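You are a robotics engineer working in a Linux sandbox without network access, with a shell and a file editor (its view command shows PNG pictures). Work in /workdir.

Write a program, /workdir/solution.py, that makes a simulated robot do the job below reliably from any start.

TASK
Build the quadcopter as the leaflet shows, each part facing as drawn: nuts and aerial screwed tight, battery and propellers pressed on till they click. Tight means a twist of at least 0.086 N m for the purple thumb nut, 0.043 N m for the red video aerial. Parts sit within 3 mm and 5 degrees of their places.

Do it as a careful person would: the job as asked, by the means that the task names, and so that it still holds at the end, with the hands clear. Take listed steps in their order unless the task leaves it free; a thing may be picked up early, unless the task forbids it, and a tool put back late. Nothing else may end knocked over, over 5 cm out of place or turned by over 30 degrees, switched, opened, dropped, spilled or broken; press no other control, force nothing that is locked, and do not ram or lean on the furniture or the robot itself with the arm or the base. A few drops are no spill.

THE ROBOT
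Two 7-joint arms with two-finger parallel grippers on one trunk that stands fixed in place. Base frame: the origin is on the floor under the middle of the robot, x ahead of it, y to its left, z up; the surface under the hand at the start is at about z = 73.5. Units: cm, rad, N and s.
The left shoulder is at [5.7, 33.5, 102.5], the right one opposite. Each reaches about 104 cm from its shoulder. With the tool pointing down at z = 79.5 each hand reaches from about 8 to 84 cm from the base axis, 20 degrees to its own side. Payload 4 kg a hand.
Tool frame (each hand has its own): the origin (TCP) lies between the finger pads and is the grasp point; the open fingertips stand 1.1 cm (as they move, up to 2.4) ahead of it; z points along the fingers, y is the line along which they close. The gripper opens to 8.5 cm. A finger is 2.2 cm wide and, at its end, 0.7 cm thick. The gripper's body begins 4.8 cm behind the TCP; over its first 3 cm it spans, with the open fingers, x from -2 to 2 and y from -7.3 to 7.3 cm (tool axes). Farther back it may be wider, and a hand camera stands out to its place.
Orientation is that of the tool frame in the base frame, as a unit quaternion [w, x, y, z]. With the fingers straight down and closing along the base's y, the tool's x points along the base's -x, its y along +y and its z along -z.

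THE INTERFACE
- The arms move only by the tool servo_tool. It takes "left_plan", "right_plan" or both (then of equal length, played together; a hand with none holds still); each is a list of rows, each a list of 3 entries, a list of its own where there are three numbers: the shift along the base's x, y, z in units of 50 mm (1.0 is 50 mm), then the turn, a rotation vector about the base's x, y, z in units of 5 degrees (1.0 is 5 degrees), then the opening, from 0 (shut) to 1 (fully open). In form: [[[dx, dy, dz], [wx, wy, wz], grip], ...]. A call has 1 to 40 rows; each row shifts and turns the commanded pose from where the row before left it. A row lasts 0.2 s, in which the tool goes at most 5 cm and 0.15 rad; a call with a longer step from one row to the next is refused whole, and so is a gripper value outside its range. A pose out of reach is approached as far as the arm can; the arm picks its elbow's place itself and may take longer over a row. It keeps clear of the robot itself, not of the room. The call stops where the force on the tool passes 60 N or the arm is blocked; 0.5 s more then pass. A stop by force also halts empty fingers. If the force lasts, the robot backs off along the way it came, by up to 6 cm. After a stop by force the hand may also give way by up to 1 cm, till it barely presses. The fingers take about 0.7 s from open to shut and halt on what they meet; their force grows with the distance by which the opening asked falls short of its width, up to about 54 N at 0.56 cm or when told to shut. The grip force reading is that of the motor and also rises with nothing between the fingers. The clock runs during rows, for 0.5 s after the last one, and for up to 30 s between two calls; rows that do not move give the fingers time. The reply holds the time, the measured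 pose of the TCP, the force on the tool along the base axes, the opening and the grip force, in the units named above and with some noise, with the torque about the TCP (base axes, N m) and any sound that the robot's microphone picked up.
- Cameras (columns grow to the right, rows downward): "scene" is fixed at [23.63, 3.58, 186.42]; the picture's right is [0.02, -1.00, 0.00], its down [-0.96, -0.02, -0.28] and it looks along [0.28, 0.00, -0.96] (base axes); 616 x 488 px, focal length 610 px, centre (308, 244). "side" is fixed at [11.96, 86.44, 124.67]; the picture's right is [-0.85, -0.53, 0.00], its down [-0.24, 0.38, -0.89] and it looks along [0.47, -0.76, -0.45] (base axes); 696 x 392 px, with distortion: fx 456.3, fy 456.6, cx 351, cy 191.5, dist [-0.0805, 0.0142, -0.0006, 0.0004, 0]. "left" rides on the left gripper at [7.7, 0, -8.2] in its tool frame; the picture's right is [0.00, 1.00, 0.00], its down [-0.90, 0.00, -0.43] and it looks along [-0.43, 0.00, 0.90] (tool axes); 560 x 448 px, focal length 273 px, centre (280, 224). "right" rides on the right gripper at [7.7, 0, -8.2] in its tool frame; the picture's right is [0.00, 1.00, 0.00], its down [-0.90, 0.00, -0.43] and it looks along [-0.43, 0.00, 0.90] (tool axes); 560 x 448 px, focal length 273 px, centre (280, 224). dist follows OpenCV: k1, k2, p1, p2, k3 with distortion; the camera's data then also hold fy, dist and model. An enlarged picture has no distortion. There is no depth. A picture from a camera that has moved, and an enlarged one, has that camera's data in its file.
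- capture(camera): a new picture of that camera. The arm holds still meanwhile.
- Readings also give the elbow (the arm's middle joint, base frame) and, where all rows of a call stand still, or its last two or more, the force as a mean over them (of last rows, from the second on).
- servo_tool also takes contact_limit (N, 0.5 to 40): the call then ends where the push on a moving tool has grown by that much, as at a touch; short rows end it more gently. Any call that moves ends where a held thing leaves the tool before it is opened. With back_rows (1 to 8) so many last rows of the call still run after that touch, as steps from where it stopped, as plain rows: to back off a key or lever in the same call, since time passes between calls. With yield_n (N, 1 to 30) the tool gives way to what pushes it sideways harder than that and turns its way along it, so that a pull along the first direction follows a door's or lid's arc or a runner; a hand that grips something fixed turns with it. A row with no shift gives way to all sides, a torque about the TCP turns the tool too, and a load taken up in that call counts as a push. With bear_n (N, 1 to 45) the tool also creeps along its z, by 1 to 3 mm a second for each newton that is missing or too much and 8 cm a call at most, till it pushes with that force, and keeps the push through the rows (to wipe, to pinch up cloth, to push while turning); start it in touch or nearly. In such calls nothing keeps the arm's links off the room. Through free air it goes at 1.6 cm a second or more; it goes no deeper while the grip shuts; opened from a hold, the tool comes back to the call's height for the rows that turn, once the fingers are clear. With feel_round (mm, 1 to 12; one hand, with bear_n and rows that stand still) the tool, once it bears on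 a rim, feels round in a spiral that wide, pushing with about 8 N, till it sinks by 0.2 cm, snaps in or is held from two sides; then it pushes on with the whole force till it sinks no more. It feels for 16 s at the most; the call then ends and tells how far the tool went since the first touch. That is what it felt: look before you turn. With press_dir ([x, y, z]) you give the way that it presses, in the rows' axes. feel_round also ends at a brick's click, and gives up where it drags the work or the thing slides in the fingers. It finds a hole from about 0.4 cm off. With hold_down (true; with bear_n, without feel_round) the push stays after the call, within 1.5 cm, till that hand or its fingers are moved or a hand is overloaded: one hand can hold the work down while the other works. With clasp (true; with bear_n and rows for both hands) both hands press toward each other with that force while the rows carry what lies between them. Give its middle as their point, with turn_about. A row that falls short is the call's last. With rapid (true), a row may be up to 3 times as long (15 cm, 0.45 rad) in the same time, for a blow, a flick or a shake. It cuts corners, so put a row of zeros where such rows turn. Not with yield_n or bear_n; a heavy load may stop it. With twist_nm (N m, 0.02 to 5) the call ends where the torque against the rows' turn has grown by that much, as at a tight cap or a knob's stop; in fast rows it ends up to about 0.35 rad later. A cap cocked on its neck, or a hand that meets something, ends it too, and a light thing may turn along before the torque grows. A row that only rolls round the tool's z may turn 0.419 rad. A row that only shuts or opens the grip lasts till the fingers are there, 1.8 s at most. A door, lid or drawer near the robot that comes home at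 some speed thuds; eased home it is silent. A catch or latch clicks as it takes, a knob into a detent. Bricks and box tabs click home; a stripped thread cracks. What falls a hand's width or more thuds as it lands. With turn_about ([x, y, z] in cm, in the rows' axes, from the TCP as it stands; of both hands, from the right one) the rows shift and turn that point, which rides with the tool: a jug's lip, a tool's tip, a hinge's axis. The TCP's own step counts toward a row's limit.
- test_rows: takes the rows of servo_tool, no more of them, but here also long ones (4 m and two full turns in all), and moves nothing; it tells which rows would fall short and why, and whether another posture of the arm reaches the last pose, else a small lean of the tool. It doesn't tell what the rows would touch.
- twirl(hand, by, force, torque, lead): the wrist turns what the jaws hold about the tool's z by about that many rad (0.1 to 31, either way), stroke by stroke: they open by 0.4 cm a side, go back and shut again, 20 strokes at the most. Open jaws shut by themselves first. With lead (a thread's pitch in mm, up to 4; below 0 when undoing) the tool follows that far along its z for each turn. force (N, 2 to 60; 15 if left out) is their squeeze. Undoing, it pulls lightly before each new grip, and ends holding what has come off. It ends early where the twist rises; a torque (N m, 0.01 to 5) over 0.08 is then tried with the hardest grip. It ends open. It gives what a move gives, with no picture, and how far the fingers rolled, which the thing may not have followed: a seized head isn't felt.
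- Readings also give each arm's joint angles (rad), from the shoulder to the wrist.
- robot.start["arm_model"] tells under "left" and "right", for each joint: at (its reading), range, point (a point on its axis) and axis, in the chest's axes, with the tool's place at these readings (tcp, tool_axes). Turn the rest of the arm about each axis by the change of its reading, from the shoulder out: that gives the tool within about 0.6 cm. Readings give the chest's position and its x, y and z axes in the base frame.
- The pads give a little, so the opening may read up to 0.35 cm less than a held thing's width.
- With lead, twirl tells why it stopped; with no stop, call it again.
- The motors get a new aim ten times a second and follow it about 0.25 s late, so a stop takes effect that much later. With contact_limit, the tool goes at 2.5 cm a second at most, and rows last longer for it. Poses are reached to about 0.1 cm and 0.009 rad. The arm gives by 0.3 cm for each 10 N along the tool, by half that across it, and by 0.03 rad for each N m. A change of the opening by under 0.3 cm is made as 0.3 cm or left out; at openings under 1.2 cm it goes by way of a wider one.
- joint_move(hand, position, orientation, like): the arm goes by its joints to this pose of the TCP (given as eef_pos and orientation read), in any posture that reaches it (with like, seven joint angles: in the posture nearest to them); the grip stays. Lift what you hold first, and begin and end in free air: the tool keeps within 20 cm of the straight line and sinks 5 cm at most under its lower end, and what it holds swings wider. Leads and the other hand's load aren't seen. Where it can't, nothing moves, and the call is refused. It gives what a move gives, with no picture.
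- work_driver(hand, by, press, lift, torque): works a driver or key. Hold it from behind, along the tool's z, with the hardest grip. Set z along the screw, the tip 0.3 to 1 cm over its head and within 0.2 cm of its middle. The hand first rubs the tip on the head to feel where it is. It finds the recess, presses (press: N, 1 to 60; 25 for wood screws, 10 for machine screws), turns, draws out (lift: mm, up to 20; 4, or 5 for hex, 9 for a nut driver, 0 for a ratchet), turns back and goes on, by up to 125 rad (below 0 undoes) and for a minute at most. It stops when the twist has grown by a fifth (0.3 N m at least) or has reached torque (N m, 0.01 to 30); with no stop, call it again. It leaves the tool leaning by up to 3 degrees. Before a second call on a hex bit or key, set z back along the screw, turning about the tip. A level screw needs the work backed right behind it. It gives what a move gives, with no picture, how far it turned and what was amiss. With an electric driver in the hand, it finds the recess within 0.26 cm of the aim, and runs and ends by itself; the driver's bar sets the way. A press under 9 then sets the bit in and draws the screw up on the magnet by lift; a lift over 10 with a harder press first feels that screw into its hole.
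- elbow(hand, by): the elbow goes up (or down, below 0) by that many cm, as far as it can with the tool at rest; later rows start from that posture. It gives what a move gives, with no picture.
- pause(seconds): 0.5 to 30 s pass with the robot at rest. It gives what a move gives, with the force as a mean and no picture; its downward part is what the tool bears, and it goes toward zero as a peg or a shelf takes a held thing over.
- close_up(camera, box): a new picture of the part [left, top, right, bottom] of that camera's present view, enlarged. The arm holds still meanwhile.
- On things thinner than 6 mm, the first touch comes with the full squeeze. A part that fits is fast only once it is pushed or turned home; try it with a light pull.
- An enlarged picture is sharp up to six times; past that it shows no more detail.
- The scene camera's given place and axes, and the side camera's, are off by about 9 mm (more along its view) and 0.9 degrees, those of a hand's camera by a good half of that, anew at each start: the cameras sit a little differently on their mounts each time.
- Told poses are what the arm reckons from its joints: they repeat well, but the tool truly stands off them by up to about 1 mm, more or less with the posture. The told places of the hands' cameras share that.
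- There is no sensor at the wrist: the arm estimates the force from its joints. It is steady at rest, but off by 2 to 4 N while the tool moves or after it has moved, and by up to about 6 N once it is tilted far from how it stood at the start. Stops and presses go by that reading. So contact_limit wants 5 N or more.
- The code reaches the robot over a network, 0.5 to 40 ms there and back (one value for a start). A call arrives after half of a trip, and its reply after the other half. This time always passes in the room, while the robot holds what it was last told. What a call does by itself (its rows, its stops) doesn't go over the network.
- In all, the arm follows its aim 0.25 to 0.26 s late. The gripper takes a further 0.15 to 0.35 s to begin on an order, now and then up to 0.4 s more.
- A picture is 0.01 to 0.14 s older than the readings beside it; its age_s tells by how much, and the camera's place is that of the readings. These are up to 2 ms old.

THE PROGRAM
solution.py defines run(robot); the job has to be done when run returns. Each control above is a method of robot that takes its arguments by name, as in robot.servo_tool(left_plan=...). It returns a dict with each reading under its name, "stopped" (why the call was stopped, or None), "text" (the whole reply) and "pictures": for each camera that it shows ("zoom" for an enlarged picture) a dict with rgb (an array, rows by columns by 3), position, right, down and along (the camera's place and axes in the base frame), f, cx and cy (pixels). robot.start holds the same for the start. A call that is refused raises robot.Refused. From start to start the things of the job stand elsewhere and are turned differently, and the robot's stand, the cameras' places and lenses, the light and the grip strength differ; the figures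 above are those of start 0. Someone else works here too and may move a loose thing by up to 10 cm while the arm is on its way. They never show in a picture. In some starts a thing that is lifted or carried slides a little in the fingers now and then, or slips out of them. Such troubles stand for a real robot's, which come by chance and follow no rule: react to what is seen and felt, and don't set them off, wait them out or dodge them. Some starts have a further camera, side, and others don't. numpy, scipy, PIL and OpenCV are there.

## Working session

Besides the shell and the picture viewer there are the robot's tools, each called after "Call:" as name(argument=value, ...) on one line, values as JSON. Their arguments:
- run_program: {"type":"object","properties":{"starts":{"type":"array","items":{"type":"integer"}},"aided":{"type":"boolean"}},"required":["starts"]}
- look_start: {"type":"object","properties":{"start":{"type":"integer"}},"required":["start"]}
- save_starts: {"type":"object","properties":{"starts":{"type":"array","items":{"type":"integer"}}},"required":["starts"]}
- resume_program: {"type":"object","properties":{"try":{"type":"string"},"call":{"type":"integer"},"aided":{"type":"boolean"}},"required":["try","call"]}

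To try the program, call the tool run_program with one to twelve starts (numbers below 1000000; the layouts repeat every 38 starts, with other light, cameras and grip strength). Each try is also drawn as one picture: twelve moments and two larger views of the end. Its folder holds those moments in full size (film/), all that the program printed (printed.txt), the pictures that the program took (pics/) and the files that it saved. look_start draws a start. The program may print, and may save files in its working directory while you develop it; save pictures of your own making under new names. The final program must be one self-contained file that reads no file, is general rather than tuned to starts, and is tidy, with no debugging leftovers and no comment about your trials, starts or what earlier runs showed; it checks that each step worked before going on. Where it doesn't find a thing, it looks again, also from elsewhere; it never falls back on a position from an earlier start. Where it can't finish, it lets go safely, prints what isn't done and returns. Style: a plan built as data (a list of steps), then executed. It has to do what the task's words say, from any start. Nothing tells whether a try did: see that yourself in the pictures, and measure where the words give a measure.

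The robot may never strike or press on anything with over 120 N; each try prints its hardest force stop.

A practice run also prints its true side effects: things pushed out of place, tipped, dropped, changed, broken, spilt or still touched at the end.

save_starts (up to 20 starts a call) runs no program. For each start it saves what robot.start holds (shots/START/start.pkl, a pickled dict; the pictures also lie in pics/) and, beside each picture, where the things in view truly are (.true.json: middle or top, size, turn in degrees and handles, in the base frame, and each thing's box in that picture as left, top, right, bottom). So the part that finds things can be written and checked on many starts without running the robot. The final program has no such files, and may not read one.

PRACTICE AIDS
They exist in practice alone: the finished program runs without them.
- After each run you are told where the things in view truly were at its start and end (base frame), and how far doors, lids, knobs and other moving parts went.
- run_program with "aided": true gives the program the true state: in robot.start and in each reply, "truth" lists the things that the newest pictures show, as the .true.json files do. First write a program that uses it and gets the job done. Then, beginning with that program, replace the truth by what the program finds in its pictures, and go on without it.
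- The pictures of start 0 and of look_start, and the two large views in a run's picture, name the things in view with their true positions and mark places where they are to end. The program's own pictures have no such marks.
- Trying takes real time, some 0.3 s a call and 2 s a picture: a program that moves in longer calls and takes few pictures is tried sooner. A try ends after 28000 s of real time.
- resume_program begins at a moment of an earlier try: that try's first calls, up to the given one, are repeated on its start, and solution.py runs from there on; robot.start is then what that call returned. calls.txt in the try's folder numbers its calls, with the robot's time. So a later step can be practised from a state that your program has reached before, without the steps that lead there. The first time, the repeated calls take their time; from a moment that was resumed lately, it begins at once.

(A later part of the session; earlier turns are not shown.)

```bash
cd /workdir; cat src/m_build.py src/e_stray.py
```

```text
# ----------------------------------------------------------------------------
# Building: mounting one part after the other.
# ----------------------------------------------------------------------------

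PITCH = 0.7
SNUG, TIGHT, AMPLE = 0.05, 0.12, 0.25


class Mounting:
    """One step of the plan, done with a part that the hand has taken."""

    def __init__(self, handler, step, transfer):
        self.handler, self.step, self.hand = handler, step, transfer.hand
        self.part, self.host = transfer.part, handler.bench.built[step.host]
        self.seat_on_host = inverse(self.host.pose) @ transfer.goal

    @property
    def seat(self):
        return self.host.pose @ self.seat_on_host

    def insert(self):
        """Lower the load over its pins. Once it is on them it is not pulled back, as the drone might come with it."""
        hand, step = self.hand, self.step
        self.handler.travel(hand, shift(z=step.lead + 1.0) @ self.seat @ inverse(hand.load_pose))
        for _ in range(4):
            height = self.settle(self.line_up())
            if height < max(step.stop + 0.25, step.lead - 0.4):
                self.part.pose = hand.tool @ hand.load_pose
                self.part.ride_on(self.handler.bench.base)
                return
            hand.slide((step.lead + 0.6 - height) * UP)
        raise Trouble(f"the {step.name} does not go down onto its seat")

    def settle(self, goal):
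        """Lower the load, feeling round with a light push if it catches; how high above the goal it is then."""
        hand = self.hand
        if self.handler.lower(hand, goal) > self.step.stop + 0.25:
            hand.play([hand.row()] * 3, bear_n=7, feel_round=2)
            hand.bear(1)
            self.handler.check_load(hand)
        return self.handler.height_over(hand, goal)

    def line_up(self):
        """Bring the load just over its seat, by pictures that show both; the pose to lower it to."""
        hand, part = self.hand, self.part
        for attempt in range(4):
            view = hand.shoot_at(np.r_[self.host.cloud, apply(hand.tool @ hand.load_pose, part.shape.points)], 0.3)
            self.handler.measure_load(hand, view)
            self.handler.measure_host(hand, view, self.host, 0.3 if attempt else 1.0)
            goal = self.seat
            if not part.kind.period:
                goal = goal @ turn("z", yaw_of(inverse(goal) @ part.pose))
            off = inverse(goal) @ part.pose
            if attempt and np.linalg.norm(off[:2, 3]) < 0.07 and abs(yaw_of(off)) < 0.7:
                break
            hand.go(shift(z=self.step.lead + 0.35) @ goal @ inverse(hand.load_pose))
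            self.handler.check_load(hand)
        return goal

    def screw(self):
        """Twirl the load down till it is snug, with the fingers centred anew between spells, and tighten it."""
        hand, part = self.hand, self.part
        grip_height = hand.tool[2, 3] - part.pose[2, 3]
        hand.load = None
        for _ in range(8):
            reply = hand.send("twirl", hand=hand.name, by=13, force=15, torque=SNUG, lead=PITCH)
            hand.opening = max(hand.width, hand.grip.width + 0.7)
            height = self.measure()[2, 3]
            starts = np.array([tool_at(apply(self.seat, (0, 0, max(0, height) + grip_height)), yaw_of(hand.tool @ DOWN) + back)
                               for back in (0, 45, 90)])
            hand.go(starts[np.argmin(np.maximum(hand.strain(starts), hand.strain(starts @ turn("z", self.step.tightening))))])
            if reply["stopped"] and height < 0.22 and self.tighten() > TIGHT:
                return
        raise Trouble(f"the {self.step.name} does not screw tight")

    def tighten(self):
        """Turn on with the hardest grip, pushing so that the drone does not turn along; the twist reached (N m)."""
        hand, twists, reached = self.hand, [], 0.0
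        hand.set_opening(0)
        hand.bear(self.step.push)
        while len(twists) < 8 and reached < AMPLE:
            hand.play([hand.row(rotation=-np.radians(self.step.tightening / 8) * UP)], bear_n=self.step.push)
            twists.append(hand.reading("wrist_torque")[2])
            reached = max(reached, sum(twists[-3:]) / 3)
        hand.bear(1)
        hand.set_opening(hand.grip.width + 0.7)
        return reached

    def press(self):
        """Press the load down, harder and harder, till it clicks."""
        hand = self.hand
        for force in (20, 33, 45, 45):
            if not hand.clicked:
                hand.bear(force)
        for _ in range(3):
            if not hand.clicked:
                hand.slide(-0.25 * UP)
        hand.bear(1, 8)

    def measure(self):
        """Measure the part on the drone; its pose as seen from its seat."""
        hand, part, step = self.hand, self.part, self.step
        view = hand.shoot_at(np.r_[self.host.cloud, part.cloud], 0.3)
        self.handler.measure_host(hand, view, self.host, 0.8)
        guesses = [shift(z=z) @ self.seat for z in np.arange(0, step.stop + step.lead, 0.3)]
        slack = THREADED if step.fastening == "screw" else LOOSELY_SEATED
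        found = best_fit(view, part.shape, guesses, self.handler.surroundings(hand, view, part), slack, 0.4)
        if found.score < SURE:
            part.ride_on(None)
            part.pose = None
            raise Trouble(f"the {step.name} is not on its seat")
        part.pose = found.pose
        return inverse(self.seat) @ found.pose

    def sits_right(self):
        off = self.measure()
        return np.linalg.norm(off[:3, 3]) < 0.25 and tilt_of(off) < 4 and (abs(yaw_of(off)) < 4 or not self.part.kind.period)

    def finish(self):
        """Fasten the part, let go of it and check it."""
        hand, step = self.hand, self.step
        if step.fastening == "screw":
            self.screw()
        if step.fastening == "press":
            self.press()
        self.handler.release(hand)
        if not self.sits_right():
            raise Trouble(f"the {step.name} does not sit right")
        if step.fastening == "press" and not hand.clicked:
            raise Trouble(f"the {step.name} did not click")
        self.part.pose = self.seat
        self.handler.bench.built[step.name] = self.part
        self.handler.bench.remodel()
        hand.shunned.clear()


class Builder(Handler):
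    def seats(self, step):
        return [self.bench.built[step.host].pose @ step.seat @ turn("z", spin) for spin in step.kind.spins]

    def is_on_pins(self, step, part):
        """Whether a part has fallen right onto its place."""
        offsets = (inverse(seat) @ part.pose for seat in self.seats(step))
        return any(apart(part.shape, off, shift(z=off[2, 3])) < 0.8 and -0.3 < off[2, 3] < step.lead for off in offsets)

    def fetch(self, step):
        """Take up a part for a step, after moving what keeps it from going straight to its seat."""
        bench = self.bench
        for _ in range(MOST_MOVES):
            parts = [part for part in bench.loose() if part.kind is step.kind]
            if not parts:
                raise Trouble(f"the {step.kind.name} was not found")
            self.site = np.r_[bench.base.pose[:2, 3], yaw_of(bench.base.pose)]
            seats = self.seats(step)
            options = [best_transfer(bench, self.hands, part, part.pose, seats, True) for part in parts]
            hampering = bench.neighbours(step.kind.shape, seats[0], 0.8)
            if not any(options) and not any(can_be_taken(bench, self.hands, parts[0], seat) for seat in seats):
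                hampering += [part for part in bench.loose() if in_the_way(self.site, part, part.pose)]
            if hampering or not any(options):
                self.move_aside((hampering + parts)[0])
                continue
            transfer = min(filter(None, options), key=lambda option: option.cost)
            if self.take(transfer):
                return transfer
        raise Trouble(f"no {step.kind.name} could be taken up")

    def mount(self, step):
        bench = self.bench
        if bench.base.pose is None:
            raise Trouble(f"the {BASE} was not found")
        for part in bench.loose():
            if part.kind is step.kind and self.is_on_pins(step, part):
                part.ride_on(bench.base)
        if bench.perched():
            return self.mend(step, bench.perched())
        transfer = self.fetch(step)
        # Should this try fail, the next one is made with another hold.
        transfer.hand.shunned.append((transfer.goal @ transfer.hold, 0.6))
        transfer.hand.clicked = False
        mounting = Mounting(self, step, transfer)
        mounting.insert()
        mounting.finish()

    def mend(self, step, part):
        """Go on with a part that was left on the drone unfinished."""
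        seat = min(self.seats(step), key=lambda seat: apart(part.shape, seat, part.pose))
        transfer = best_transfer(self.bench, self.hands, part, seat, [seat], True)
        if transfer is None:
            raise Trouble(f"the {step.name} can't be reached")
        mounting = Mounting(self, step, transfer)
        self.approach(transfer)
        sits_right = mounting.sits_right()
        self.grasp(transfer)
        if not sits_right:
            mounting.settle(mounting.seat)
        mounting.finish()

    def stand_clear(self):
        for hand in self.hands:
            self.let_go(hand)
        for hand in self.hands:
            self.park(hand)

    def recover(self):
        self.stand_clear()
        self.review()


# ----------------------------------------------------------------------------
# Seeking a part that has fallen, and may lie any way up, on or against others.
# ----------------------------------------------------------------------------

SIGHTS = unit(np.array([heading(137.508 * k) * np.sqrt(1 - z * z) + z * UP
                        for k, z in enumerate(np.linspace(-1, 1, 160))]))
LOOSE = (1, 1, 1, 12, 12, 12)


class Silhouettes:
    """For each of the sights: points of a shape (from its middle) that show, their tones and their area."""

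    def __init__(self, shape, count=120):
        across = np.linspace(-shape.radius, shape.radius, 50)
        grid = np.stack(np.meshgrid(across, across), -1).reshape(-1, 2)
        sides = []
        for sight in SIGHTS:
            rays = unit(grid @ np.linalg.svd(sight[None])[2][1:] - 300 * sight)
            reach, paint, _ = shape.cast(shape.middle + 300 * sight, rays)
            hits = np.flatnonzero(~np.isin(paint, (MAT, STEEL, UNSURE)))
            picks = hits[np.linspace(0, len(hits) - 1, count).astype(int)]
            sides.append((300 * sight + rays[picks] * reach[picks, None], TONE_OF_PAINT[paint[picks]],
                          len(hits) * (across[1] - across[0]) ** 2))
        self.points, self.tones, self.areas = map(np.array, zip(*sides))


class Clues:
    """What a view shows that neither the mat nor the things of the scene account for."""

    def __init__(self, view, scene, table):
        self.view, self.tones = view, tones_of(view)
        self.scale = view.f / np.linalg.norm(view.on_level(view.size / 2, TABLE) - view.eye)
        hulls = np.zeros((len(TONES) + 1, *self.tones.shape), np.uint8)
        for shape, T in scene:
            corners = view.project(apply(T, shape.points))
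            for span, paint in zip(shape.corners, shape.paints):
                hulls[-1 if shape.radius > 20 else TONE_OF_PAINT[paint]] |= filled(self.tones.shape, corners[span])
        hulls[-1] |= inland(table, view.on_level(pixels_of(view), TABLE)) < 0.3
        hulls = np.array([cv2.dilate(hull, np.ones((int(0.5 * self.scale) + 3,) * 2)) for hull in hulls])
        explained = (hulls.transpose(1, 2, 0) * SPEAKS_FOR[self.tones]).max(-1)
        explained[hulls.any(0) & (self.tones == TONES.index("black"))] = 1
        self.novelty = (1 - explained) * (self.tones > 0)

    def seeds(self, tones, generator, count):
        """Places where a thing of these tones may lie."""
        weights = np.isin(self.tones, tones) * TELLING[self.tones] * self.novelty
        drawn = generator.random(weights.shape) < weights * count / max(weights.sum(), 40 * self.scale ** 2)
        pixels = np.argwhere(drawn)[:, ::-1]
        return self.view.on_level(pixels, TABLE + generator.uniform(0, 7, (len(pixels), 1)))

    def gains(self, blur):
        """For each second pixel and each tone: how far it speaks for a stray thing of that tone."""
        tones, novelty = self.tones[::2, ::2], self.novelty[::2, ::2, None]
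        gains = novelty * (1.3 * SPEAKS_FOR[tones, :-1] - 0.15) - 0.15
        gains[tones == 0] = -1
        return cv2.GaussianBlur(gains, (0, 0), blur * self.scale / 2)


def support(maps, silhouettes, turns, middles):
    """For poses given by their turns and middles: the area of the silhouette that the views bear out."""
    total, seen = np.zeros(len(turns)), np.full(len(turns), 0.7)
    for view, gains in maps:
        shown = np.flatnonzero(view.inside(view.project(middles)))
        sights = (np.einsum("mji,mj->mi", turns[shown], view.eye - middles[shown]) @ SIGHTS.T).argmax(1)
        pixels = view.project(silhouettes.points[sights] @ turns[shown].transpose(0, 2, 1) + middles[shown, None])
        inside = view.inside(pixels)
        columns, rows = np.rint(pixels * inside[..., None] / 2 - 0.01).astype(int).transpose(2, 0, 1)
        total[shown] += (gains[rows, columns, silhouettes.tones[sights]] * inside).mean(1) * silhouettes.areas[sights]
        seen[shown] += inside.mean(1)
    return total / seen


def rummage(views, kind, scene, table):
    """Likely poses of a stray part, the best first: many random ones are improved, and the worse ones dropped."""
    generator, shape, silhouettes = np.random.default_rng(len(scene)), kind.shape, kind.silhouettes
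    clues = [Clues(view, [*scene, (view.fingers, view.tool)], table) for view in views]
    seeds = np.concatenate([clue.seeds(silhouettes.tones, generator, 6000 / len(clues)) for clue in clues])
    if len(seeds) < 10:
        return []
    seeds = generator.choice(seeds, 5000)
    turns = Rotation.random(len(seeds), generator)
    middles = seeds - turns.apply(generator.choice(silhouettes.points.reshape(-1, 3), len(seeds)))
    for blur, rounds in ((0.6, 3), (0.5, 5), (0.4, 8), (0.3, 12), (0.2, 18), (0.12, 25)):
        maps = [(clue.view, clue.gains(blur * min(1, shape.radius / 3))) for clue in clues]
        scores = support(maps, silhouettes, turns.as_matrix(), middles)
        for _ in range(rounds):
            jitter = generator.normal(0, blur, (len(turns), 6)) * generator.uniform(0.2, 1, (len(turns), 1))
            new_turns, new_middles = Rotation.from_rotvec(0.7 * jitter[:, 3:]) * turns, middles + jitter[:, :3]
            lowest = (new_turns.as_matrix()[:, 2] @ (shape.points - shape.middle).T).min(1)
            new_middles[:, 2] = np.maximum(new_middles[:, 2], TABLE - 0.1 - lowest)
            new_scores = support(maps, silhouettes, new_turns.as_matrix(), new_middles)
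            better = new_scores > scores
            turns[better], middles[better], scores[better] = new_turns[better], new_middles[better], new_scores[better]
        best = np.argsort(-scores)[:len(scores) // 2]
        turns, middles, scores = turns[best], middles[best], scores[best]
    poses = []
    for rotation, middle in zip(turns.as_matrix(), middles[scores > 0.1 * silhouettes.areas.mean()]):
        T = pose(rotation, middle) @ shift(*-shape.middle)
        if all(min(apart(shape, T @ turn("z", spin), other) for spin in kind.spins) > 0.35 * shape.radius for other in poses):
            poses.append(T)
    return poses[:6]


def pin_down(views, kind, guesses, scene):
    """The pose that suits close views from all round, or None; the first guess is also tried turned over."""
    shape, outcomes = kind.shape, [(0.0, None)]
    flips = [about(kind.cloud.mean(0), turn(axis, angle)) for axis, angle in (("z", 0), ("x", 180), ("y", 180), ("z", 180))]
    for guess in [guesses[0] @ flip for flip in flips] + guesses[1:]:
        found = fit(views, shape, guess, scene, LOOSE, 0.8)
        alike = np.mean([likeness(view, shape, found.pose, scene) for view in views])
        outcomes.append((found.score * alike * (1 - tilt_of(found.pose) / 5000), found.pose))
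    merit, T = max(outcomes, key=lambda outcome: outcome[0])
    if merit < 0.35:
        return None
    upright_on_table = tilt_of(T) < 4 and abs(T[2, 3] - TABLE) < 0.25
    return flat(*T[:2, 3], yaw_of(T), TABLE) if upright_on_table else T
```

```bash
cd /workdir; cat src/f_hand.py; cat dev/dbg.py dev/drop.py dev/quick.py dev/lg.sh dev/x2.py
```

```text
# ----------------------------------------------------------------------------
# The hands: reach, motion and pictures.
# ----------------------------------------------------------------------------

DOWN = turn("y", 180)
FULL_OPENING = 8.5
CAMERA_MOUNT = pose([[0, -0.9026, -0.4305], [1, 0, 0], [0, -0.4305, 0.9026]], (7.695, 0, -8.084))
UPPER_ARM, FOREARM, WRIST = 42.1, 31.4, 31.0
EASY_POSTURE = [-0.2, 0.5, -0.8, 1.3, 0.3, 1.4, 2.5]


@lru_cache(None)
def whole_hand(tenths):
    return Shape(gripper(tenths / 10) + wrist())


def form_of_hand(width):
    return whole_hand(round(10 * width))


@lru_cache(None)
def fingers(tenths):
    """The gripper as it hides things from its own camera."""
    return Shape(gripper(tenths / 10, 0.06))


class Trouble(Exception):
    """A step did not go as planned."""


def tool_at(place, yaw, lean=0.0):
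    """A tool pointing down; a lean tips it away from its camera's side, which goes down."""
    return shift(*place) @ turn("z", yaw) @ turn("y", -lean) @ DOWN


def lean_and_yaw(T):
    """Split a tool's orientation into a lean (rotation vector) and a yaw."""
    axis = np.cross(-UP, T[:3, 2])
    lean = unit(axis) * np.arctan2(np.linalg.norm(axis), -T[2, 2])
    return lean, yaw_of(from_step(np.r_[0, 0, 0, -lean]) @ T @ DOWN)


class Hand:
    def __init__(self, robot, name, readings):
        self.robot, self.name, self.readings = robot, name, readings
        self.side = 1 if name == "left" else -1
        self.shoulder = np.add(robot.start["chest position"], robot.start["arm_model"][name]["point"][1])
        self.opening = min(FULL_OPENING, self.width)
        self.correction = np.eye(4)
        self.bias = np.zeros(3)
        self.shunned = []
        self.parked = False
        self.clicked = False
        self.load, self.load_pose, self.grip, self.origin = None, None, None, None

    def reading(self, key):
        return self.readings[f"{self.name}_{key}"]

    @property
    def width(self):
        return self.reading("grip_width")

    @property
    def tool(self):
        rotation = Rotation.from_quat(np.roll(self.reading("orientation"), -1)).as_matrix()
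        return pose(rotation, self.reading("eef_pos") + self.bias)

    @property
    def mount(self):
        return CAMERA_MOUNT @ self.correction

    def send(self, control, **arguments):
        reply = getattr(self.robot, control)(**arguments)
        self.readings.update(reply)
        self.clicked |= any(sound in str(reply.get("heard")) for sound in ("snap", "click"))
        return reply

    # Reach

    def bearing(self, T):
        return np.degrees(np.arctan2(*(apply(T, (0, 0, -WRIST)) - self.shoulder)[1::-1]))

    def posture(self, T):
        """The arm's stretch, the wrist's bend and its roll for tool poses, with the elbow up."""
        to_wrist = T[..., :3, 3] - WRIST * T[..., :3, 2] - self.shoulder
        stretch = np.linalg.norm(to_wrist, axis=-1, keepdims=True)
        ahead = to_wrist / stretch
        along = np.minimum(UPPER_ARM, (stretch ** 2 + UPPER_ARM ** 2 - FOREARM ** 2) / (2 * stretch))
        elbow = ahead * along + unit(UP - ahead * ahead[..., 2:]) * np.sqrt(UPPER_ARM ** 2 - along ** 2)
        x, y, z = np.einsum("...ji,...j->i...", T[..., :3, :3], unit(to_wrist - elbow))
        return stretch[..., 0], np.degrees(np.arccos(np.clip(z, -1, 1))), np.degrees(np.arctan2(y, x))

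    def strain(self, T):
        """How awkward tool poses are for the arm: 0 when easy, above 1 when out of reach."""
        stretch, bend, roll = self.posture(T)
        limits = [(stretch - 63) / 9, (35 - stretch) / 8, (bend - 98) / 14, (25 - bend) / 15, (abs(roll) - 130) / 28]
        for failed, strain in self.shunned:
            limits.append(strain * (np.abs(T - failed)[..., :3, :] * [10, 10, 10, 1] < 3).all((-1, -2)))
        return np.maximum(0, np.max(limits, 0))

    # Motion

    def route(self, start, goal, fineness=1.0):
        """Poses from start to goal, turning the way that keeps the wrist within its range, and slow on the way down."""
        (lean0, yaw0), (lean1, yaw1) = lean_and_yaw(start), lean_and_yaw(goal)
        roll0 = self.posture(start)[2]
        if np.allclose(start, self.tool, atol=1e-6):
            measured = -self.side * np.degrees(self.reading("joint angles")[6])
            roll0 = measured + wrap(roll0 - measured)
        expected = self.posture(goal)[2] - roll0 + wrap(self.bearing(goal) - self.bearing(start))
        spin = expected + wrap(yaw1 - yaw0 - expected)
        if abs(wrap(spin)) < 10:
            spin = wrap(spin)
        way = goal[:3, 3] - start[:3, 3]
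        angle = abs(spin) + np.degrees(np.linalg.norm(lean1 - lean0))
        descent = -way[2] * (goal[2, 3] < TABLE + 14)
        count = max(1, int(np.ceil(max(np.linalg.norm(way) / 3.5, angle / 7.5, descent / 1.2) / fineness)))
        return [from_step(np.r_[start[:3, 3] + s * way, lean0 + s * (lean1 - lean0)])
                @ turn("z", yaw0 + s * spin) @ DOWN for s in np.arange(1, count + 1) / count]

    def row(self, step=(0, 0, 0), rotation=(0, 0, 0)):
        return [[float(d) / 5 for d in step], [float(np.degrees(w)) / 5 for w in rotation],
                float(np.clip(self.opening / FULL_OPENING, 0, 1))]

    def play(self, rows, **options):
        for first in range(0, len(rows), 40):
            reply = self.send("servo_tool", **{f"{self.name}_plan": rows[first:first + 40]}, **options)
            if reply["stopped"]:
                break
        return reply

    def go(self, *goals, **options):
        """Move through the goals; whether it got there undisturbed."""
        poses = [self.tool]
        for goal in goals:
            poses += self.route(poses[-1], goal)
        rows = [self.row(b[:3, 3] - a[:3, 3], to_step(b @ inverse(a))[3:]) for a, b in zip(poses, poses[1:])]
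        return not self.play(rows, **options)["stopped"]

    def slide(self, way, stride=2.0, **options):
        """Move straight by a vector, in rows of that length."""
        count = max(1, int(np.ceil(np.linalg.norm(way) / stride)))
        return self.play([self.row(np.asarray(way) / count)] * count, **options)

    def unwind(self, height):
        """Rise to a height, and there bring the joints into the posture that has the most reach."""
        self.go(shift(z=height - self.tool[2, 3]) @ self.tool)
        self.parked = False
        with suppress(self.robot.Refused):
            self.send("joint_move", hand=self.name, position=[45, 32 * self.side, height],
                      orientation=[0, 0, 1, 0], like=EASY_POSTURE)

    def miss(self, goal):
        """By how much the tool is off a pose, turns counted at a lever of 5 cm."""
        step = to_step(inverse(goal) @ self.tool)
        return max(np.linalg.norm(step[:3]), 5 * np.linalg.norm(step[3:]))

    def set_opening(self, width):
        self.opening = width
        self.play([self.row()])

    def bear(self, force, rows=5):
        """Push along the tool's axis; a force of 1 eases off again."""
        self.play([self.row()] * rows, bear_n=force)

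    # Pictures

    def aimed_at(self, point, yaw, lean, distance):
        """The tool pose from which the camera looks straight at a point."""
        T = tool_at(point, yaw, lean)
        return T @ shift(*-apply(self.mount, (0, 0, distance)))

    def shoot(self, middle, share):
        """An enlarged picture; its middle and its size are given as shares of the whole."""
        size = np.array(self.robot.start["pictures"][self.name]["rgb"].shape[1::-1])
        half = np.clip(share, 1 / 6, 0.99) / 2
        middle = np.clip(middle, half, 1 - half)
        box = np.clip(np.round([(middle - half) * size, (middle + half) * size], 1), 0, size)
        picture = self.robot.close_up(camera=self.name, box=box.ravel().tolist())["pictures"]["zoom"]
        view = View(picture, self.correction)
        view.tool, view.fingers = view.told @ inverse(CAMERA_MOUNT), fingers(round(10 * self.width))
        self.bias = view.tool[:3, 3] - self.reading("eef_pos")
        return view

    def shoot_at(self, points, margin=0.8):
        """An enlarged picture that just takes in the points."""
        lens = self.robot.start["pictures"][self.name]
        size = np.array(lens["rgb"].shape[1::-1], float)
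        local = apply(inverse(self.tool @ self.mount), points)
        depth = np.maximum(local[:, 2:], 2.0)
        pixels, pad = (lens["cx"], lens["cy"]) + lens["f"] * local[:, :2] / depth, lens["f"] * margin / depth
        low, high = np.clip((pixels - pad).min(0) / size, 0, 1), np.clip((pixels + pad).max(0) / size, 0, 1)
        return self.shoot((low + high) / 2, (high - low).max())

    def calibrate(self, sightings, shape):
        """Correct the camera's mount so that the sightings (view, pose) of one thing on the table agree."""
        corners = shape.points[::max(1, len(shape.points) // 40)]
        seen = [(view.told, apply(inverse(view.camera) @ T, corners)) for view, T in sightings]

        def errors(values):
            truth = sightings[0][1].copy()
            truth = flat(*truth[:2, 3] + values[6:8], yaw_of(truth) + values[8], TABLE)
            gaps = []
            for told, local in seen:
                expected = apply(inverse(told @ from_step(values[:6])) @ truth, corners)
                gaps.append((expected[:, :2] / expected[:, 2:] - local[:, :2] / local[:, 2:]) * 20)
            return np.r_[np.ravel(gaps), 0.1 * values[:3], 5 * values[3:6]]

        solution = least_squares(errors, np.zeros(9), loss="soft_l1", f_scale=0.05)
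        self.correction = from_step(solution.x[:6])
        return np.sqrt(np.mean(solution.fun ** 2))


# ---- development hooks (never in the final file)
import pickle, time, os, traceback
DBG=dict(n=0,calls=0,fits=[],t0=time.time())
def _r(a,n=2): return np.round(np.asarray(a,float),n).tolist()
LOG=open('log.txt','w',buffering=1)
def log(*a): print(f"[{DBG['calls']}]",*a,file=LOG)
_fit=fit
def fit(views,shape,guess,others,slack,span,frame=np.eye(4)):
    r=_fit(views,shape,guess,others,slack,span,frame)
    import sys
    fr=sys._getframe(1)
    while fr.f_code.co_name in ('best_fit','<listcomp>'): fr=fr.f_back
    who=fr.f_code.co_name
    if who!='trial':
        name=next((k.name for k,_ in INVENTORY if k.shape is shape),'drone')
        d=inverse(guess)@r.pose; v=views[0]
        log(f"  fit#{v.n} {who} {name} score {r.score:.2f} n{r.seen} d{_r(r.pose[:3,3]-guess[:3,3])} rot{_r(np.degrees(to_step(r.pose@inverse(guess))[3:]),1)}")
        with open('fits.pkl','ab') as f: pickle.dump(dict(n=v.n,who=who,name=name,guess=guess,pose=r.pose,slack=slack,span=span,
            shape=name if name!='drone' else [(s.rings,s.paint) for s in shape.solids],
            others=[(next((k.name for k,_ in INVENTORY if k.shape is sh),None) or [(s.rings,s.paint) for s in sh.solids],T) for sh,T in others]),f)
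    return r
_shoot=Hand.shoot
def shoot(self,*a):
    v=_shoot(self,*a); DBG['calls']+=1; v.n=DBG['calls']; os.makedirs('v',exist_ok=True)
    cv2.imwrite(f'v/{v.n}.png',v.rgb[...,::-1])
    pickle.dump(dict(told=v.told,camera=v.camera,f=v.f,centre=v.centre,tool=v.tool,width=self.width,hand=self.name),open(f'v/{v.n}.pkl','wb'))
    return v
Hand.shoot=shoot
_send=Hand.send
def send(self,control,**k):
    r=_send(self,control,**k); DBG['calls']+=1
    rows=k.get(self.name+'_plan'); opts={a:b for a,b in k.items() if not a.endswith('_plan')}
    extra=[l for l in r['text'].split('\n') if not l.startswith(('left_','right_','time','chest','left joints','right joints'))]
    if not hasattr(self,'cmd') or r['stopped'] or not rows or set(opts)-{'contact_limit'}: self.cmd=np.array(self.reading('eef_pos'),float)
    else: self.cmd=self.cmd+5*np.sum([x[0] for x in rows],0)
    log(f"{self.name[0]} {control if not rows else len(rows)} {opts or ''} t{r['time']:.0f} p{_r(self.tool[:3,3])} e{_r(self.reading('eef_pos')-self.cmd)} w{self.width} F{self.reading('contact_force')}{' T'+str(self.reading('wrist_torque')[2]) if 'bear_n' in k else ''}".replace(', ',','),*extra)
    return r
Hand.send=send
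def _trace(cls,name):
    f=getattr(cls,name)
    def g(self,*a,**k):
        log('>',name,*[x.name if hasattr(x,'name') else x.kind.name+str(_r(x.middle,1) if x.pose is not None else None) if isinstance(x,Part) else f"{x.part.kind.name}{_r(x.part.middle,1)} {x.hand.name} lean{lean_of(x.part.pose@x.hold):.0f}/{lean_of(x.goal@x.hold):.0f} open{x.opening:.1f} cost{x.cost:.2f}" if isinstance(x,Transfer) else _r(x) if isinstance(x,float) else '' for x in a],f"real {time.time()-DBG['t0']:.0f}")
        r=f(self,*a,**k)
        if isinstance(r,(bool,float,np.floating,np.bool_)): log('<',name,round(float(r),3))
        if name=='measure': log('< seated',self.step.name,_r(r[:3,3]),'tilt',_r(tilt_of(r),1),'yaw',_r(yaw_of(r),1))
        if name in ('survey','review'): log('WORLD',*[f"{p.kind.name}{_r([*p.middle[:2],yaw_of(p.pose)],1) if p.pose is not None else None}" for p in self.bench.parts if p.base is None])
        return r
    setattr(cls,name,g)
for n in ('survey','review','calibrate','take','set_down','let_go','move_aside','prepare_site','lower','mount','mend','examine','rake'):
    if hasattr(Builder,n): _trace(Builder,n)
for n in ('line_up','settle','screw','tighten','press','measure'): _trace(Mounting,n)
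_trace(Hand,'calibrate')
def save_state(b,tag):
    st=dict(calls=DBG['calls'],site=b.site,table=b.bench.table,parts=[(p.placed,p.base is not None) for p in b.bench.parts],built={k:b.bench.parts.index(p) for k,p in b.bench.built.items()},
        hands=[dict(correction=h.correction,bias=h.bias,parked=h.parked,opening=h.opening) for h in b.hands])
    st['start']={k:b.hands[0].robot.start[k] for k in ('arm_model','pictures','chest position')}
    pickle.dump(st,open(f'state_{DBG["calls"]}.pkl','wb')); log('STATE',tag)
def load_state(b,st):
    b.site=st['site']; b.bench.table=st['table']; b.bench.floor=floor_around(st['table']),UPRIGHT; DBG['calls']=st['calls']
    for p,(T,on) in zip(b.bench.parts,st['parts']): p.placed=T; p.base=b.bench.base if on else None
    b.bench.built={k:b.bench.parts[i] for k,i in st['built'].items()}
    b.bench.remodel()
    for h,d in zip(b.hands,st['hands']): h.__dict__.update(d)
class Proxy:
    def __init__(s,robot,extra): s.r=robot; s.start={**robot.start,**extra}
    def __getattr__(s,k): return getattr(s.r,k)
def resumed(robot,path):
    st=pickle.load(open(path,'rb')); st['calls']+=1
    b=Builder(Proxy(robot,{**robot.pause(seconds=0.5),**st['start']})); load_state(b,st); return b
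def report(t):
    log('TROUBLE',t)
    if not isinstance(t,Trouble): log(traceback.format_exc()); print('BUG',DBG['calls'],repr(t)[:80])
    elif not QUIET: print(DBG['calls'],str(t)[:50])
QUIET=True
def _saving(name):
    f=getattr(Builder,name)
    def g(self,*a):
        r=f(self,*a); save_state(self,name+' '+(a[0].name if a else '')); return r
    setattr(Builder,name,g)
for n in ('survey','prepare_site','mount','review'): _saving(n)
_review=Builder.review
def review(self):
    robot=self.hands[0].robot
    if 'truth' in robot.start:
        self.stand_clear()
        r=robot.capture(camera='scene'); DBG['calls']+=1
        os.makedirs('v',exist_ok=True); cv2.imwrite(f"v/scene{DBG['calls']}.png",r['pictures']['scene']['rgb'][...,::-1])
        old=DBG.get('truth',robot.start['truth']); DBG['truth']=r['truth']
        for t in r['truth']:
            if not any(o['name']==t['name'] and np.linalg.norm(np.subtract(o['centre'],t['centre']))<0.3 for o in old) and (t['tilt']>3 or t['foot_top_z'][0]<73.7 or np.linalg.norm(np.subtract(t['centre'][:2],self.bench.base.pose[:2,3]))>14):
                log('TRUTH',t['name'],t['centre'],'yaw',t['yaw'],'tilt',t['tilt'],'foot',t['foot_top_z'][0])
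    return _review(self)
Builder.review=review
# ---- development: let loads fall at random moments of a crossing
_cross=Mover.cross; DROP=dict(p=0.22,rng=None,on=False)
def cross(self,hand,goal):
    if DROP['rng'] is None: DROP['rng']=np.random.default_rng(int(1000*abs(sum(hand.robot.start['left_joint angles'])))+DROP.get('seed',0))
    DROP['on']=bool(hand.load) and DROP['rng'].random()<DROP['p']
    try: return _cross(self,hand,goal)
    finally: DROP['on']=False
Mover.cross=cross
_play=Hand.play
def play(self,rows,**o):
    if DROP['on']:
        DROP['on']=False; k=int(DROP['rng'].integers(0,len(rows))); rows=[list(r) for r in rows]+[self.row()]*8
        rows=[[r[0],r[1],min(1,(self.width+1.6)/8.5)] if k<=i<k+3 else r for i,r in enumerate(rows)]
        log('INJECT',self.load.kind.name,k,len(rows)-8)
    return _play(self,rows,**o)
Hand.play=play
def _screw(self):
    hand=self.hand; hand.load=None
    hand.send("twirl",hand=hand.name,by=2,force=15,torque=SNUG,lead=PITCH); hand.opening=max(hand.width,hand.grip.width+0.7)
    self.seat_on_host=self.seat_on_host@shift(z=self.step.stop-0.03)
Mounting.screw=_screw
#!/bin/bash
# lg.sh RUN from to [width]: log lines between two call numbers
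awk -v a=$2 -v b=$3 '{n=substr($1,2)+0} n>=a && n<=b' /workdir/runs/$1/log.txt | sed 's/; the commanded pose is now the measured one//; s/contact_limit/cl/; s/ real [0-9]*//; s/, /,/g; s/-0\.0\([],]\)/0\1/g; s/0\.0\([],]\)/0\1/g' | cut -c1-${4:-170}
QUIET=False
def run(robot):
    b=resumed(robot,'/workdir/runs/028_start1/state_290.pkl')
    step=next(s for s in PLAN if s.name=='top plate')
    print(persist(partial(b.mount,step),b.recover))
```

```bash
cd /workdir; cat dev/show.py dev/show1.py dev/st.py; ls runs/031_start17 | head -30; grep -n "TROUBLE\|INJECT" runs/031_start17/log.txt | head -40
```

```text
"""show.py RUN n1 n2 ... : overlay of the fits on pictures n (append 'r' for raw)"""
import os
exec(open('/workdir/dev/lib.py').read())
KN={k.name:k for k,_ in INVENTORY}
def rundir(r): return sorted(glob.glob(f'/workdir/runs/{r}*'))[0] if not os.path.isdir(f'/workdir/runs/{r}') else f'/workdir/runs/{r}'
import os
def getview(d,n):
    m=pickle.load(open(f'{d}/v/{n}.pkl','rb')); T=m['told']
    v=View(dict(rgb=cv2.imread(f'{d}/v/{n}.png')[...,::-1].copy(),position=T[:3,3],right=T[:3,0],down=T[:3,1],along=T[:3,2],f=m['f'],cx=m['centre'][0]+.5,cy=m['centre'][1]+.5))
    v.camera=m['camera']; v.tool=m['tool']; v.width=m['width']; v.n=n; return v
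def getfits(d):
    out=[]
    if os.path.exists(f'{d}/fits.pkl'):
      with open(f'{d}/fits.pkl','rb') as f:
        while True:
            try: out.append(pickle.load(f))
            except EOFError: break
    return out
def sh(x): return KN[x].shape if isinstance(x,str) else Shape([Solid(r,p) for r,p in x])
if __name__=='__main__':
    d=rundir(sys.argv[1]); F=getfits(d); ims=[]
    for a in sys.argv[2:]:
        n=int(a.rstrip('r')); v=getview(d,n); im=cv2.resize((255*(v.rgb/255.)**0.8).astype(np.uint8),None,fx=1,fy=1)
        if not a.endswith('r'):
            last={f['name']:f for f in F if f['n']==n}
            for f in last.values(): im=draw(v,sh(f['shape']),f['pose'],[(sh(s),T) for s,T in f['others']],im=im)
        ims.append(im)
    montage(ims,'/workdir/dev/m.png',min(3,len(ims)) if len(ims)!=4 else 2,None,sys.argv[2:])
"""show1.py RUN:n[r] ... : first fit's result on each picture, cropped to the part"""
import os
exec(open('/workdir/dev/show.py').read().split("if __name__")[0])
ims=[]
for a in sys.argv[1:]:
    r,n=a.split(':'); raw=n.endswith('r'); refit=n.endswith('f'); n=int(n.rstrip('rf')); d=f'/workdir/runs/{r}'; v=getview(d,n); f=[f for f in getfits(d) if f['n']==n][0]
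    shape=KN[f['name']].shape if f['name'] in KN else sh(f['shape']); oth=[(sh(s),T) for s,T in f['others']]; T=f['pose']
    if refit: r=fit([v],shape,f['guess'],oth,f['slack'],f['span'],v.tool if f['who']=='measure_load' else np.eye(4)); T=r.pose; print(a,round(r.score,2))
    u=v.project(apply(T,shape.points)); c=(u.min(0)+u.max(0))/2; h=min(224,(u.max(0)-u.min(0)).max()/2+12); z=max(1,int(round(224/h)))
    im=cv2.resize((255*(v.rgb/255.)**0.8).astype(np.uint8),None,fx=z,fy=z,interpolation=cv2.INTER_CUBIC)
    if not raw: im=draw(v,shape,T,oth,im=im,zoom=z)
    ims.append(cv2.resize(cv2.getRectSubPix(im,(int(2*h*z),)*2,tuple(map(float,c*z))),(400,400),interpolation=cv2.INTER_AREA))
montage(ims,'/workdir/dev/m.png',4,None,sys.argv[1:])
exec(open('/workdir/dev/lib.py').read())
class R: pass
def builder(path):
    st=pickle.load(open(path,'rb')); r=R(); r.start={**pickle.load(open('/workdir/shots/0/start.pkl','rb')),**st['start']}
    b=Builder(r)
    b.site=st['site']; b.bench.table=st['table']; b.bench.floor=floor_around(st['table']),UPRIGHT
    for p,(T,on) in zip(b.bench.parts,st['parts']): p.placed=T; p.base=b.bench.base if on else None
    b.bench.built={k:b.bench.parts[i] for k,i in st['built'].items()}
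    b.bench.remodel()
    for h,d in zip(b.hands,st['hands']): h.__dict__.update(d)
    return b
calls.txt
film
film.png
fits.pkl
log.txt
pics
printed.txt
solution.py
state_121.pkl
state_227.pkl
state_298.pkl
state_369.pkl
state_440.pkl
state_511.pkl
state_55.pkl
v
95:[78] INJECT driver board 7 8
97:[79] TROUBLE the driver board slipped out of the fingers
179:[145] INJECT bottom plate 2 8
181:[146] TROUBLE the bottom plate has shifted in the fingers
186:[148] TROUBLE the bottom plate slipped out of the fingers
245:[227] TROUBLE the bottom plate was not found
285:[298] TROUBLE the bottom plate was not found
324:[369] TROUBLE the bottom plate was not found
363:[440] TROUBLE the bottom plate was not found
402:[511] TROUBLE the bottom plate was not found
```

```bash
cd /workdir; dev/lg.sh 031_start17 120 160 200 | grep -v "fit#" | head -70; cat runs/031_start17/printed.txt | tail -20
```

```text
[120] r 13  t240 p[40.61,-19.06,84.95] e[-0.14,0.02,0.02] w8.52 F[1.9,1.0,-2.6]
[121] < examine 1.0
[121] WORLD leaflet[94.3,-2.1,1.3] bottom plate[70,-2.7,87.7] top plate[48.2,41.7,-9.2] yellow propeller[48.0,-52.1,60.2] yellow propeller[62.0,-42.4,65.1] blue propeller[62.1,-23.6,47.7] blue propell
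[121] STATE review 
[121] > prepare_site
[121] > move_aside flight controller[51.2,1.2,74.1]
[121] > take flight controller[51.2,1.2,74.1] left lean0/0 open5.4 cost0.00
[122] r 14  t254 p[37.96,-53.97,105.46] e[-0.18,0.04,-0.02] w8.52 F[0.8,0.7,-2.9]
[123] l 23  t259 p[51.23,1.24,80.44] e[-0.07,0.14,-0.11] w6.43 F[-2.1,-1.5,-1.9]
[125] l 2  t261 p[51.12,1.37,78.57] e[-0.07,0.19,-0.09] w5.45 F[-1.0,-2.4,-0.2]
[126] l 3 {'cl': 8} t262 p[51.15,1.36,76.04] e[-0.05,0.22,-0.11] w5.45 F[0.4,-1.7,0.2]
[127] l 1  t264 p[51.11,1.27,76.08] e[-0.09,0.13,-0.07] w3.89 F[0.3,-1.3,0.5]
[129] l 1  t265 p[51.14,1.25,77.57] e[-0.05,0.13,-0.06] w3.89 F[-1.1,-1.7,-3.9]
[129] < take 1.0
[129] > set_down left 
[130] l 13  t268 p[43.94,18.05,77.12] e[-0.1,0.17,-0.13] w3.89 F[-1.1,-2.0,0.8]
[132] l 1  t269 p[44.02,18.0,76.82] e[-0.05,0.15,-0.07] w3.89 F[-0.1,-0.8,-1.0]
[132] > lower left  
[133] l 1  t270 p[44.01,17.99,76.81] e[-0.02,0.12,-0.08] w3.89 F[-1.1,-2.0,-1.1]
[134] l 10 {'cl': 6} t271 p[44.03,18.03,76.06] e[0,0,0] w3.89 F[-1.9,-1.1,3.1] stopped in row 6 (left hand): the force on the tool changed by as much as was asked; the commanded pose now lies on the r
[134] < lower 0.097
[135] l 1  t272 p[44.03,18.03,76.06] e[0,0,0] w4.56 F[-1.5,-1.2,-0.4]
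[136] l 2  t273 p[44.02,18.03,80.59] e[-0.04,-0.04,0.03] w4.56 F[-1.8,-0.6,0]
[137] > take bottom plate[70,-2.7,76.4] right lean0/0 open8.1 cost0.45
[138] l 15  t278 p[37.99,54.13,105.53] e[-0.05,0.09,0.06] w4.56 F[-1.1,-0.8,-0.3]
[139] r 28  t284 p[70.07,-3.0,79.95] e[-0.08,-0.05,-0.04] w8.52 F[1.3,1.1,-2.3]
[141] r 2  t285 p[69.95,-2.87,77.95] e[-0.11,-0.05,-0.05] w8.11 F[1.6,1.9,-0.1]
[142] r 3 {'cl': 8} t286 p[69.97,-2.86,75.47] e[-0.13,-0.04,-0.03] w8.11 F[0.4,1.8,0.3]
[143] r 1  t288 p[70.01,-2.86,75.56] e[-0.09,-0.04,0.06] w6.6 F[1.5,1.9,3.5]
[145] r 1  t289 p[69.95,-2.83,76.91] e[-0.12,-0.01,-0.04] w6.6 F[0.9,1.0,-2.5]
[145] < take 1.0
[145] > set_down right 
[145] INJECT bottom plate 2 8
[146] r 16  t293 p[52.04,-3.98,76.76] e[-0.09,0.01,-0.06] w2.93 F[1.1,0.2,-1.5]
[146] TROUBLE the bottom plate has shifted in the fingers
[146] > let_go left
[146] > let_go right
[147] r 1  t294 p[52.03,-4.01,78.36] e[-0.1,-0.02,0.04] w2.93 F[0,1.5,-3.5]
[148] r 16  t297 p[74.04,-40.19,77.99] e[-0.06,-0.05,-0.05] w0.29 F[1.3,0.4,-1.4]
[148] TROUBLE the bottom plate slipped out of the fingers
[148] > let_go left
[148] > let_go right
[149] r 7  t299 p[74.03,-40.12,91.64] e[-0.07,0.02,0.09] w0.29 F[1.2,0.3,-1.0]
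[150] r 27  t306 p[38.03,-54.12,105.55] e[-0.04,-0.1,0.14] w0.29 F[1.8,1.6,-2.5]
[150] > let_go left
[150] > let_go right
[151] TRUTH drone bottom plate [39.2,-57.0,104.4] yaw 72.0 tilt 5 foot 101.0
[151] TRUTH purple flight controller [44.0,17.9,74.1] yaw -121.0 tilt 0 foot 73.5
[151] TRUTH grey flight battery [80.5,-28.1,75.1] yaw -159.0 tilt 0 foot 73.5
[151] > review
[152] l 2  t306 p[37.99,54.17,112.06] e[-0.05,0.13,0.13] w4.56 F[-0.8,-0.4,-1.1]
[153] l joint_move {'hand': 'left','position': [45,32,112.0],'orientation': [0,0,1,0],'like': [-0.2,0.5,-0.8,1.3,0.3,1.4,2.5]} t310 p[45.03,32.08,111.99] e[0,0,0] w4.56 F[-1.5,-0.1,-0.8]
[154] l 39  t318 p[54.93,56.15,111.94] e[-0.07,0.15,-0.06] w8.52 F[-0.5,-2.9,-0.8]
[157] l 10  t321 p[54.91,29.98,112.04] e[-0.16,0.13,-0.02] w8.52 F[0.1,-0.5,-0.9]
[160] l 26  t327 p[55.01,5.11,112.07] e[-0.15,0.23,0.05] w8.52 F[-1.5,-1.5,0.9]
Not done: clearing a place to build, mounting the driver board, mounting the flight controller, mounting the camera, mounting the front left arm, mounting the front right arm, mounting the rear left arm, mounting the rear right arm, mounting the top plate, mounting the front left nut, mounting the front right nut, mounting the rear left nut, mounting the rear right nut, mounting the aerial, mounting the battery, mounting the front left propeller, mounting the front right propeller, mounting the rear left propeller, mounting the rear right propeller
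```

View /workdir/runs/031_start17/film.png

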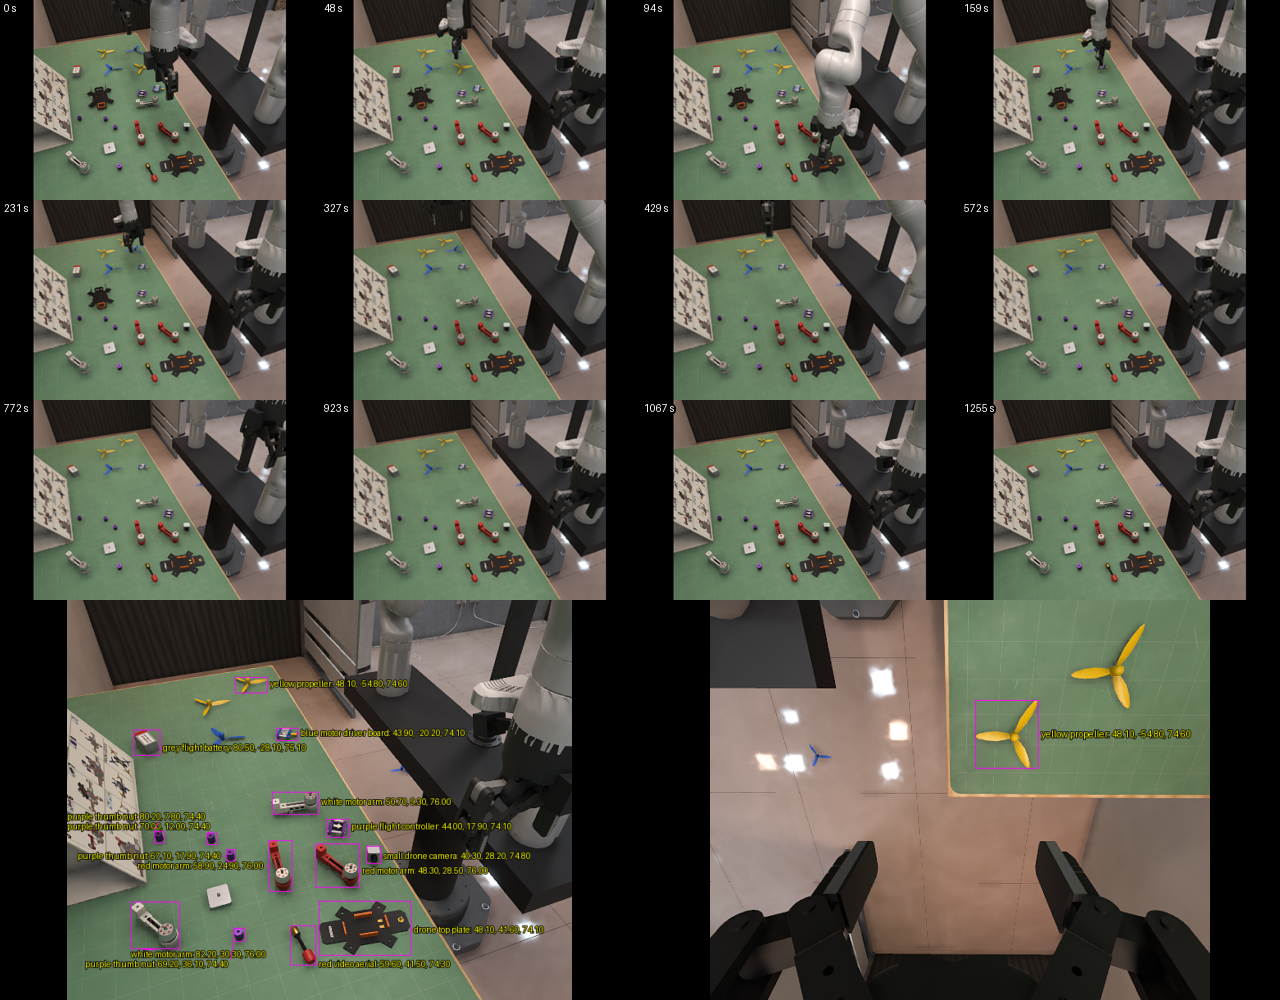

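```bash
cd /workdir; for s in 4 3 10 15 19 20; do echo == $s; grep "TROUBLE\|INJECT\|TRUTH" runs/031_start$s/log.txt | cut -c1-110 | tail -16; done; grep -h -B1 "slipped out" runs/028_start*/log.txt | grep -v TROUBLE | cut -c1-120
```

```text
== 4
[108] INJECT flight controller 5 11
[109] TROUBLE the flight controller slipped out of the fingers
[112] TRUTH purple flight controller [57.0, -1.2, 75.0] yaw 102.0 tilt 180 foot 74.4
[154] TROUBLE the flight controller is not where it was
[199] TROUBLE the flight controller is not where it was
[244] TROUBLE the flight controller is not where it was
[289] TROUBLE the flight controller is not where it was
[356] TROUBLE the flight controller is not where it was
[401] TROUBLE the flight controller is not where it was
[446] TROUBLE the flight controller is not where it was
== 3
[198] TRUTH white motor arm [48.3, -1.4, 78.2] yaw 56.0 tilt 93 foot 72.8
[198] TRUTH grey flight battery [60.1, -56.2, 75.1] yaw 90.0 tilt 0 foot 73.5
[348] TROUBLE the thumb nut has slid in the fingers
[357] TRUTH white motor arm [46.1, -13.0, 76.0] yaw -131.0 tilt 0 foot 73.5
[396] TROUBLE the thumb nut has slid in the fingers
[444] TROUBLE the thumb nut has slid in the fingers
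[445] INJECT thumb nut 5 8
[446] TROUBLE the thumb nut slipped out of the fingers
[449] TRUTH purple thumb nut [80.2, 20.7, 74.2] yaw 14.0 tilt 90 foot 73.2
[502] TROUBLE the fingers did not get hold of the thumb nut
[505] TRUTH purple thumb nut [79.6, 20.4, 74.2] yaw 15.0 tilt 90 foot 73.2
[613] TROUBLE the thumb nut has slid in the fingers
[614] INJECT thumb nut 7 13
[615] TROUBLE the thumb nut slipped out of the fingers
[618] TRUTH purple thumb nut [51.0, 3.8, 74.2] yaw -20.0 tilt 90 foot 73.2
[671] TROUBLE the thumb nut is not where it was
== 10
[232] TRUTH drone bottom plate [48.5, 4.2, 76.2] yaw -163.0 tilt 0 foot 73.5
[232] TRUTH red motor arm [40.6, 8.3, 76.0] yaw 152.0 tilt 0 foot 73.5
[232] TRUTH red motor arm [57.3, 28.7, 76.7] yaw 168.0 tilt 10 foot 73.3
[232] TRUTH white motor arm [61.1, 26.8, 75.2] yaw -115.0 tilt 74 foot 72.9
[382] INJECT top plate 13 16
[383] TROUBLE the top plate slipped out of the fingers
[386] TRUTH red motor arm [52.9, 12.1, 76.0] yaw 62.0 tilt 0 foot 73.5
[386] TRUTH white motor arm [44.5, -3.9, 76.0] yaw -119.0 tilt 0 foot 73.5
[386] TRUTH white motor arm [56.7, -0.1, 76.0] yaw -28.0 tilt 0 foot 73.5
[455] TROUBLE the top plate was not found
[526] TROUBLE the top plate was not found
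[597] TROUBLE the top plate was not found
[668] TROUBLE the top plate was not found
[739] TROUBLE the top plate was not found
[810] TROUBLE the top plate was not found
[881] TROUBLE the top plate was not found
== 15
[612] INJECT thumb nut 5 6
[613] TROUBLE the thumb nut slipped out of the fingers
[616] TRUTH purple thumb nut [59.1, 11.3, 74.2] yaw 31.0 tilt 90 foot 73.2
[746] INJECT aerial 9 18
[747] TROUBLE the aerial slipped out of the fingers
[750] TRUTH red video aerial [49.9, 2.0, 74.3] yaw 38.0 tilt 87 foot 73.0
[829] INJECT battery 12 28
[830] TROUBLE the battery slipped out of the fingers
[833] TRUTH grey flight battery [67.7, -31.1, 75.0] yaw -50.0 tilt 180 foot 73.5
[887] TROUBLE there is no way to take the battery
[919] TROUBLE there is no way to take the battery
[950] TROUBLE there is no way to take the battery
[981] TROUBLE there is no way to take the battery
[1012] TROUBLE there is no way to take the battery
[1043] TROUBLE there is no way to take the battery
[1074] TROUBLE there is no way to take the battery
== 19
[408] INJECT camera 12 15
[409] TROUBLE the camera slipped out of the fingers
[412] TRUTH small drone camera [57.5, 32.5, 75.1] yaw -108.0 tilt 90 foot 73.5
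[459] INJECT camera 28 51
[461] TROUBLE the camera slipped out of the fingers
[469] TRUTH small drone camera [58.8, 13.7, 74.8] yaw 64.0 tilt 180 foot 73.5
[575] INJECT red arm 25 29
[576] TROUBLE the red arm slipped out of the fingers
[579] TRUTH red motor arm [56.1, 22.0, 75.9] yaw -149.0 tilt 95 foot 72.9
[619] TROUBLE there is no way to take the red arm
[651] TROUBLE there is no way to take the red arm
[682] TROUBLE there is no way to take the red arm
[713] TROUBLE there is no way to take the red arm
[744] TROUBLE there is no way to take the red arm
[775] TROUBLE there is no way to take the red arm
[806] TROUBLE there is no way to take the red arm
== 20
[706] TROUBLE the red arm slipped out of the fingers
[709] TRUTH red motor arm [55.6, -20.7, 76.0] yaw 128.0 tilt 0 foot 73.5
[770] INJECT red arm 6 18
[771] TROUBLE the red arm slipped out of the fingers
[774] TRUTH red motor arm [53.8, -17.4, 76.0] yaw 80.0 tilt 0 foot 73.5
[852] INJECT yellow propeller 1 15
[853] TROUBLE the yellow propeller slipped out of the fingers
[856] TRUTH red motor arm [51.8, -24.7, 76.0] yaw 33.0 tilt 0 foot 73.5
[911] TROUBLE there is no way to take the blue propeller
[914] TRUTH yellow propeller [32.0, -4.0, 74.6] yaw -151.0 tilt 0 foot 73.5
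[943] TROUBLE there is no way to take the blue propeller
[974] TROUBLE there is no way to take the blue propeller
[1005] TROUBLE there is no way to take the blue propeller
[1036] TROUBLE there is no way to take the blue propeller
[1067] TROUBLE there is no way to take the blue propeller
[1098] TROUBLE there is no way to take the blue propeller
[291] l 20  t512 p[48.7,9.92,84.08] e[0.0,0.0,0.0] w0.0 F[1.2,0.1,-1.7] stopped in row 15 (left hand): the held thing le
--
[298] l 17  t498 p[66.26,16.15,80.02] e[0.0,0.0,0.0] w0.0 F[-0.9,-1.2,-0.6] stopped in row 7 (left hand): the held thing
--
[211] l 16  t397 p[41.92,34.08,78.46] e[0.0,0.0,0.0] w0.0 F[-0.7,-1.2,0.0] stopped in row 1 (left hand): the held thing 
--
[280] l 27  t543 p[45.96,14.4,78.47] e[0.0,0.0,0.0] w0.0 F[-0.7,-1.6,-0.1] stopped in row 19 (left hand): the held thing
--
[317] r 1  t517 p[58.09,-9.41,85.6] e[0.07,0.0,0.0] w0.0 F[-0.5,2.6,0.0]
```

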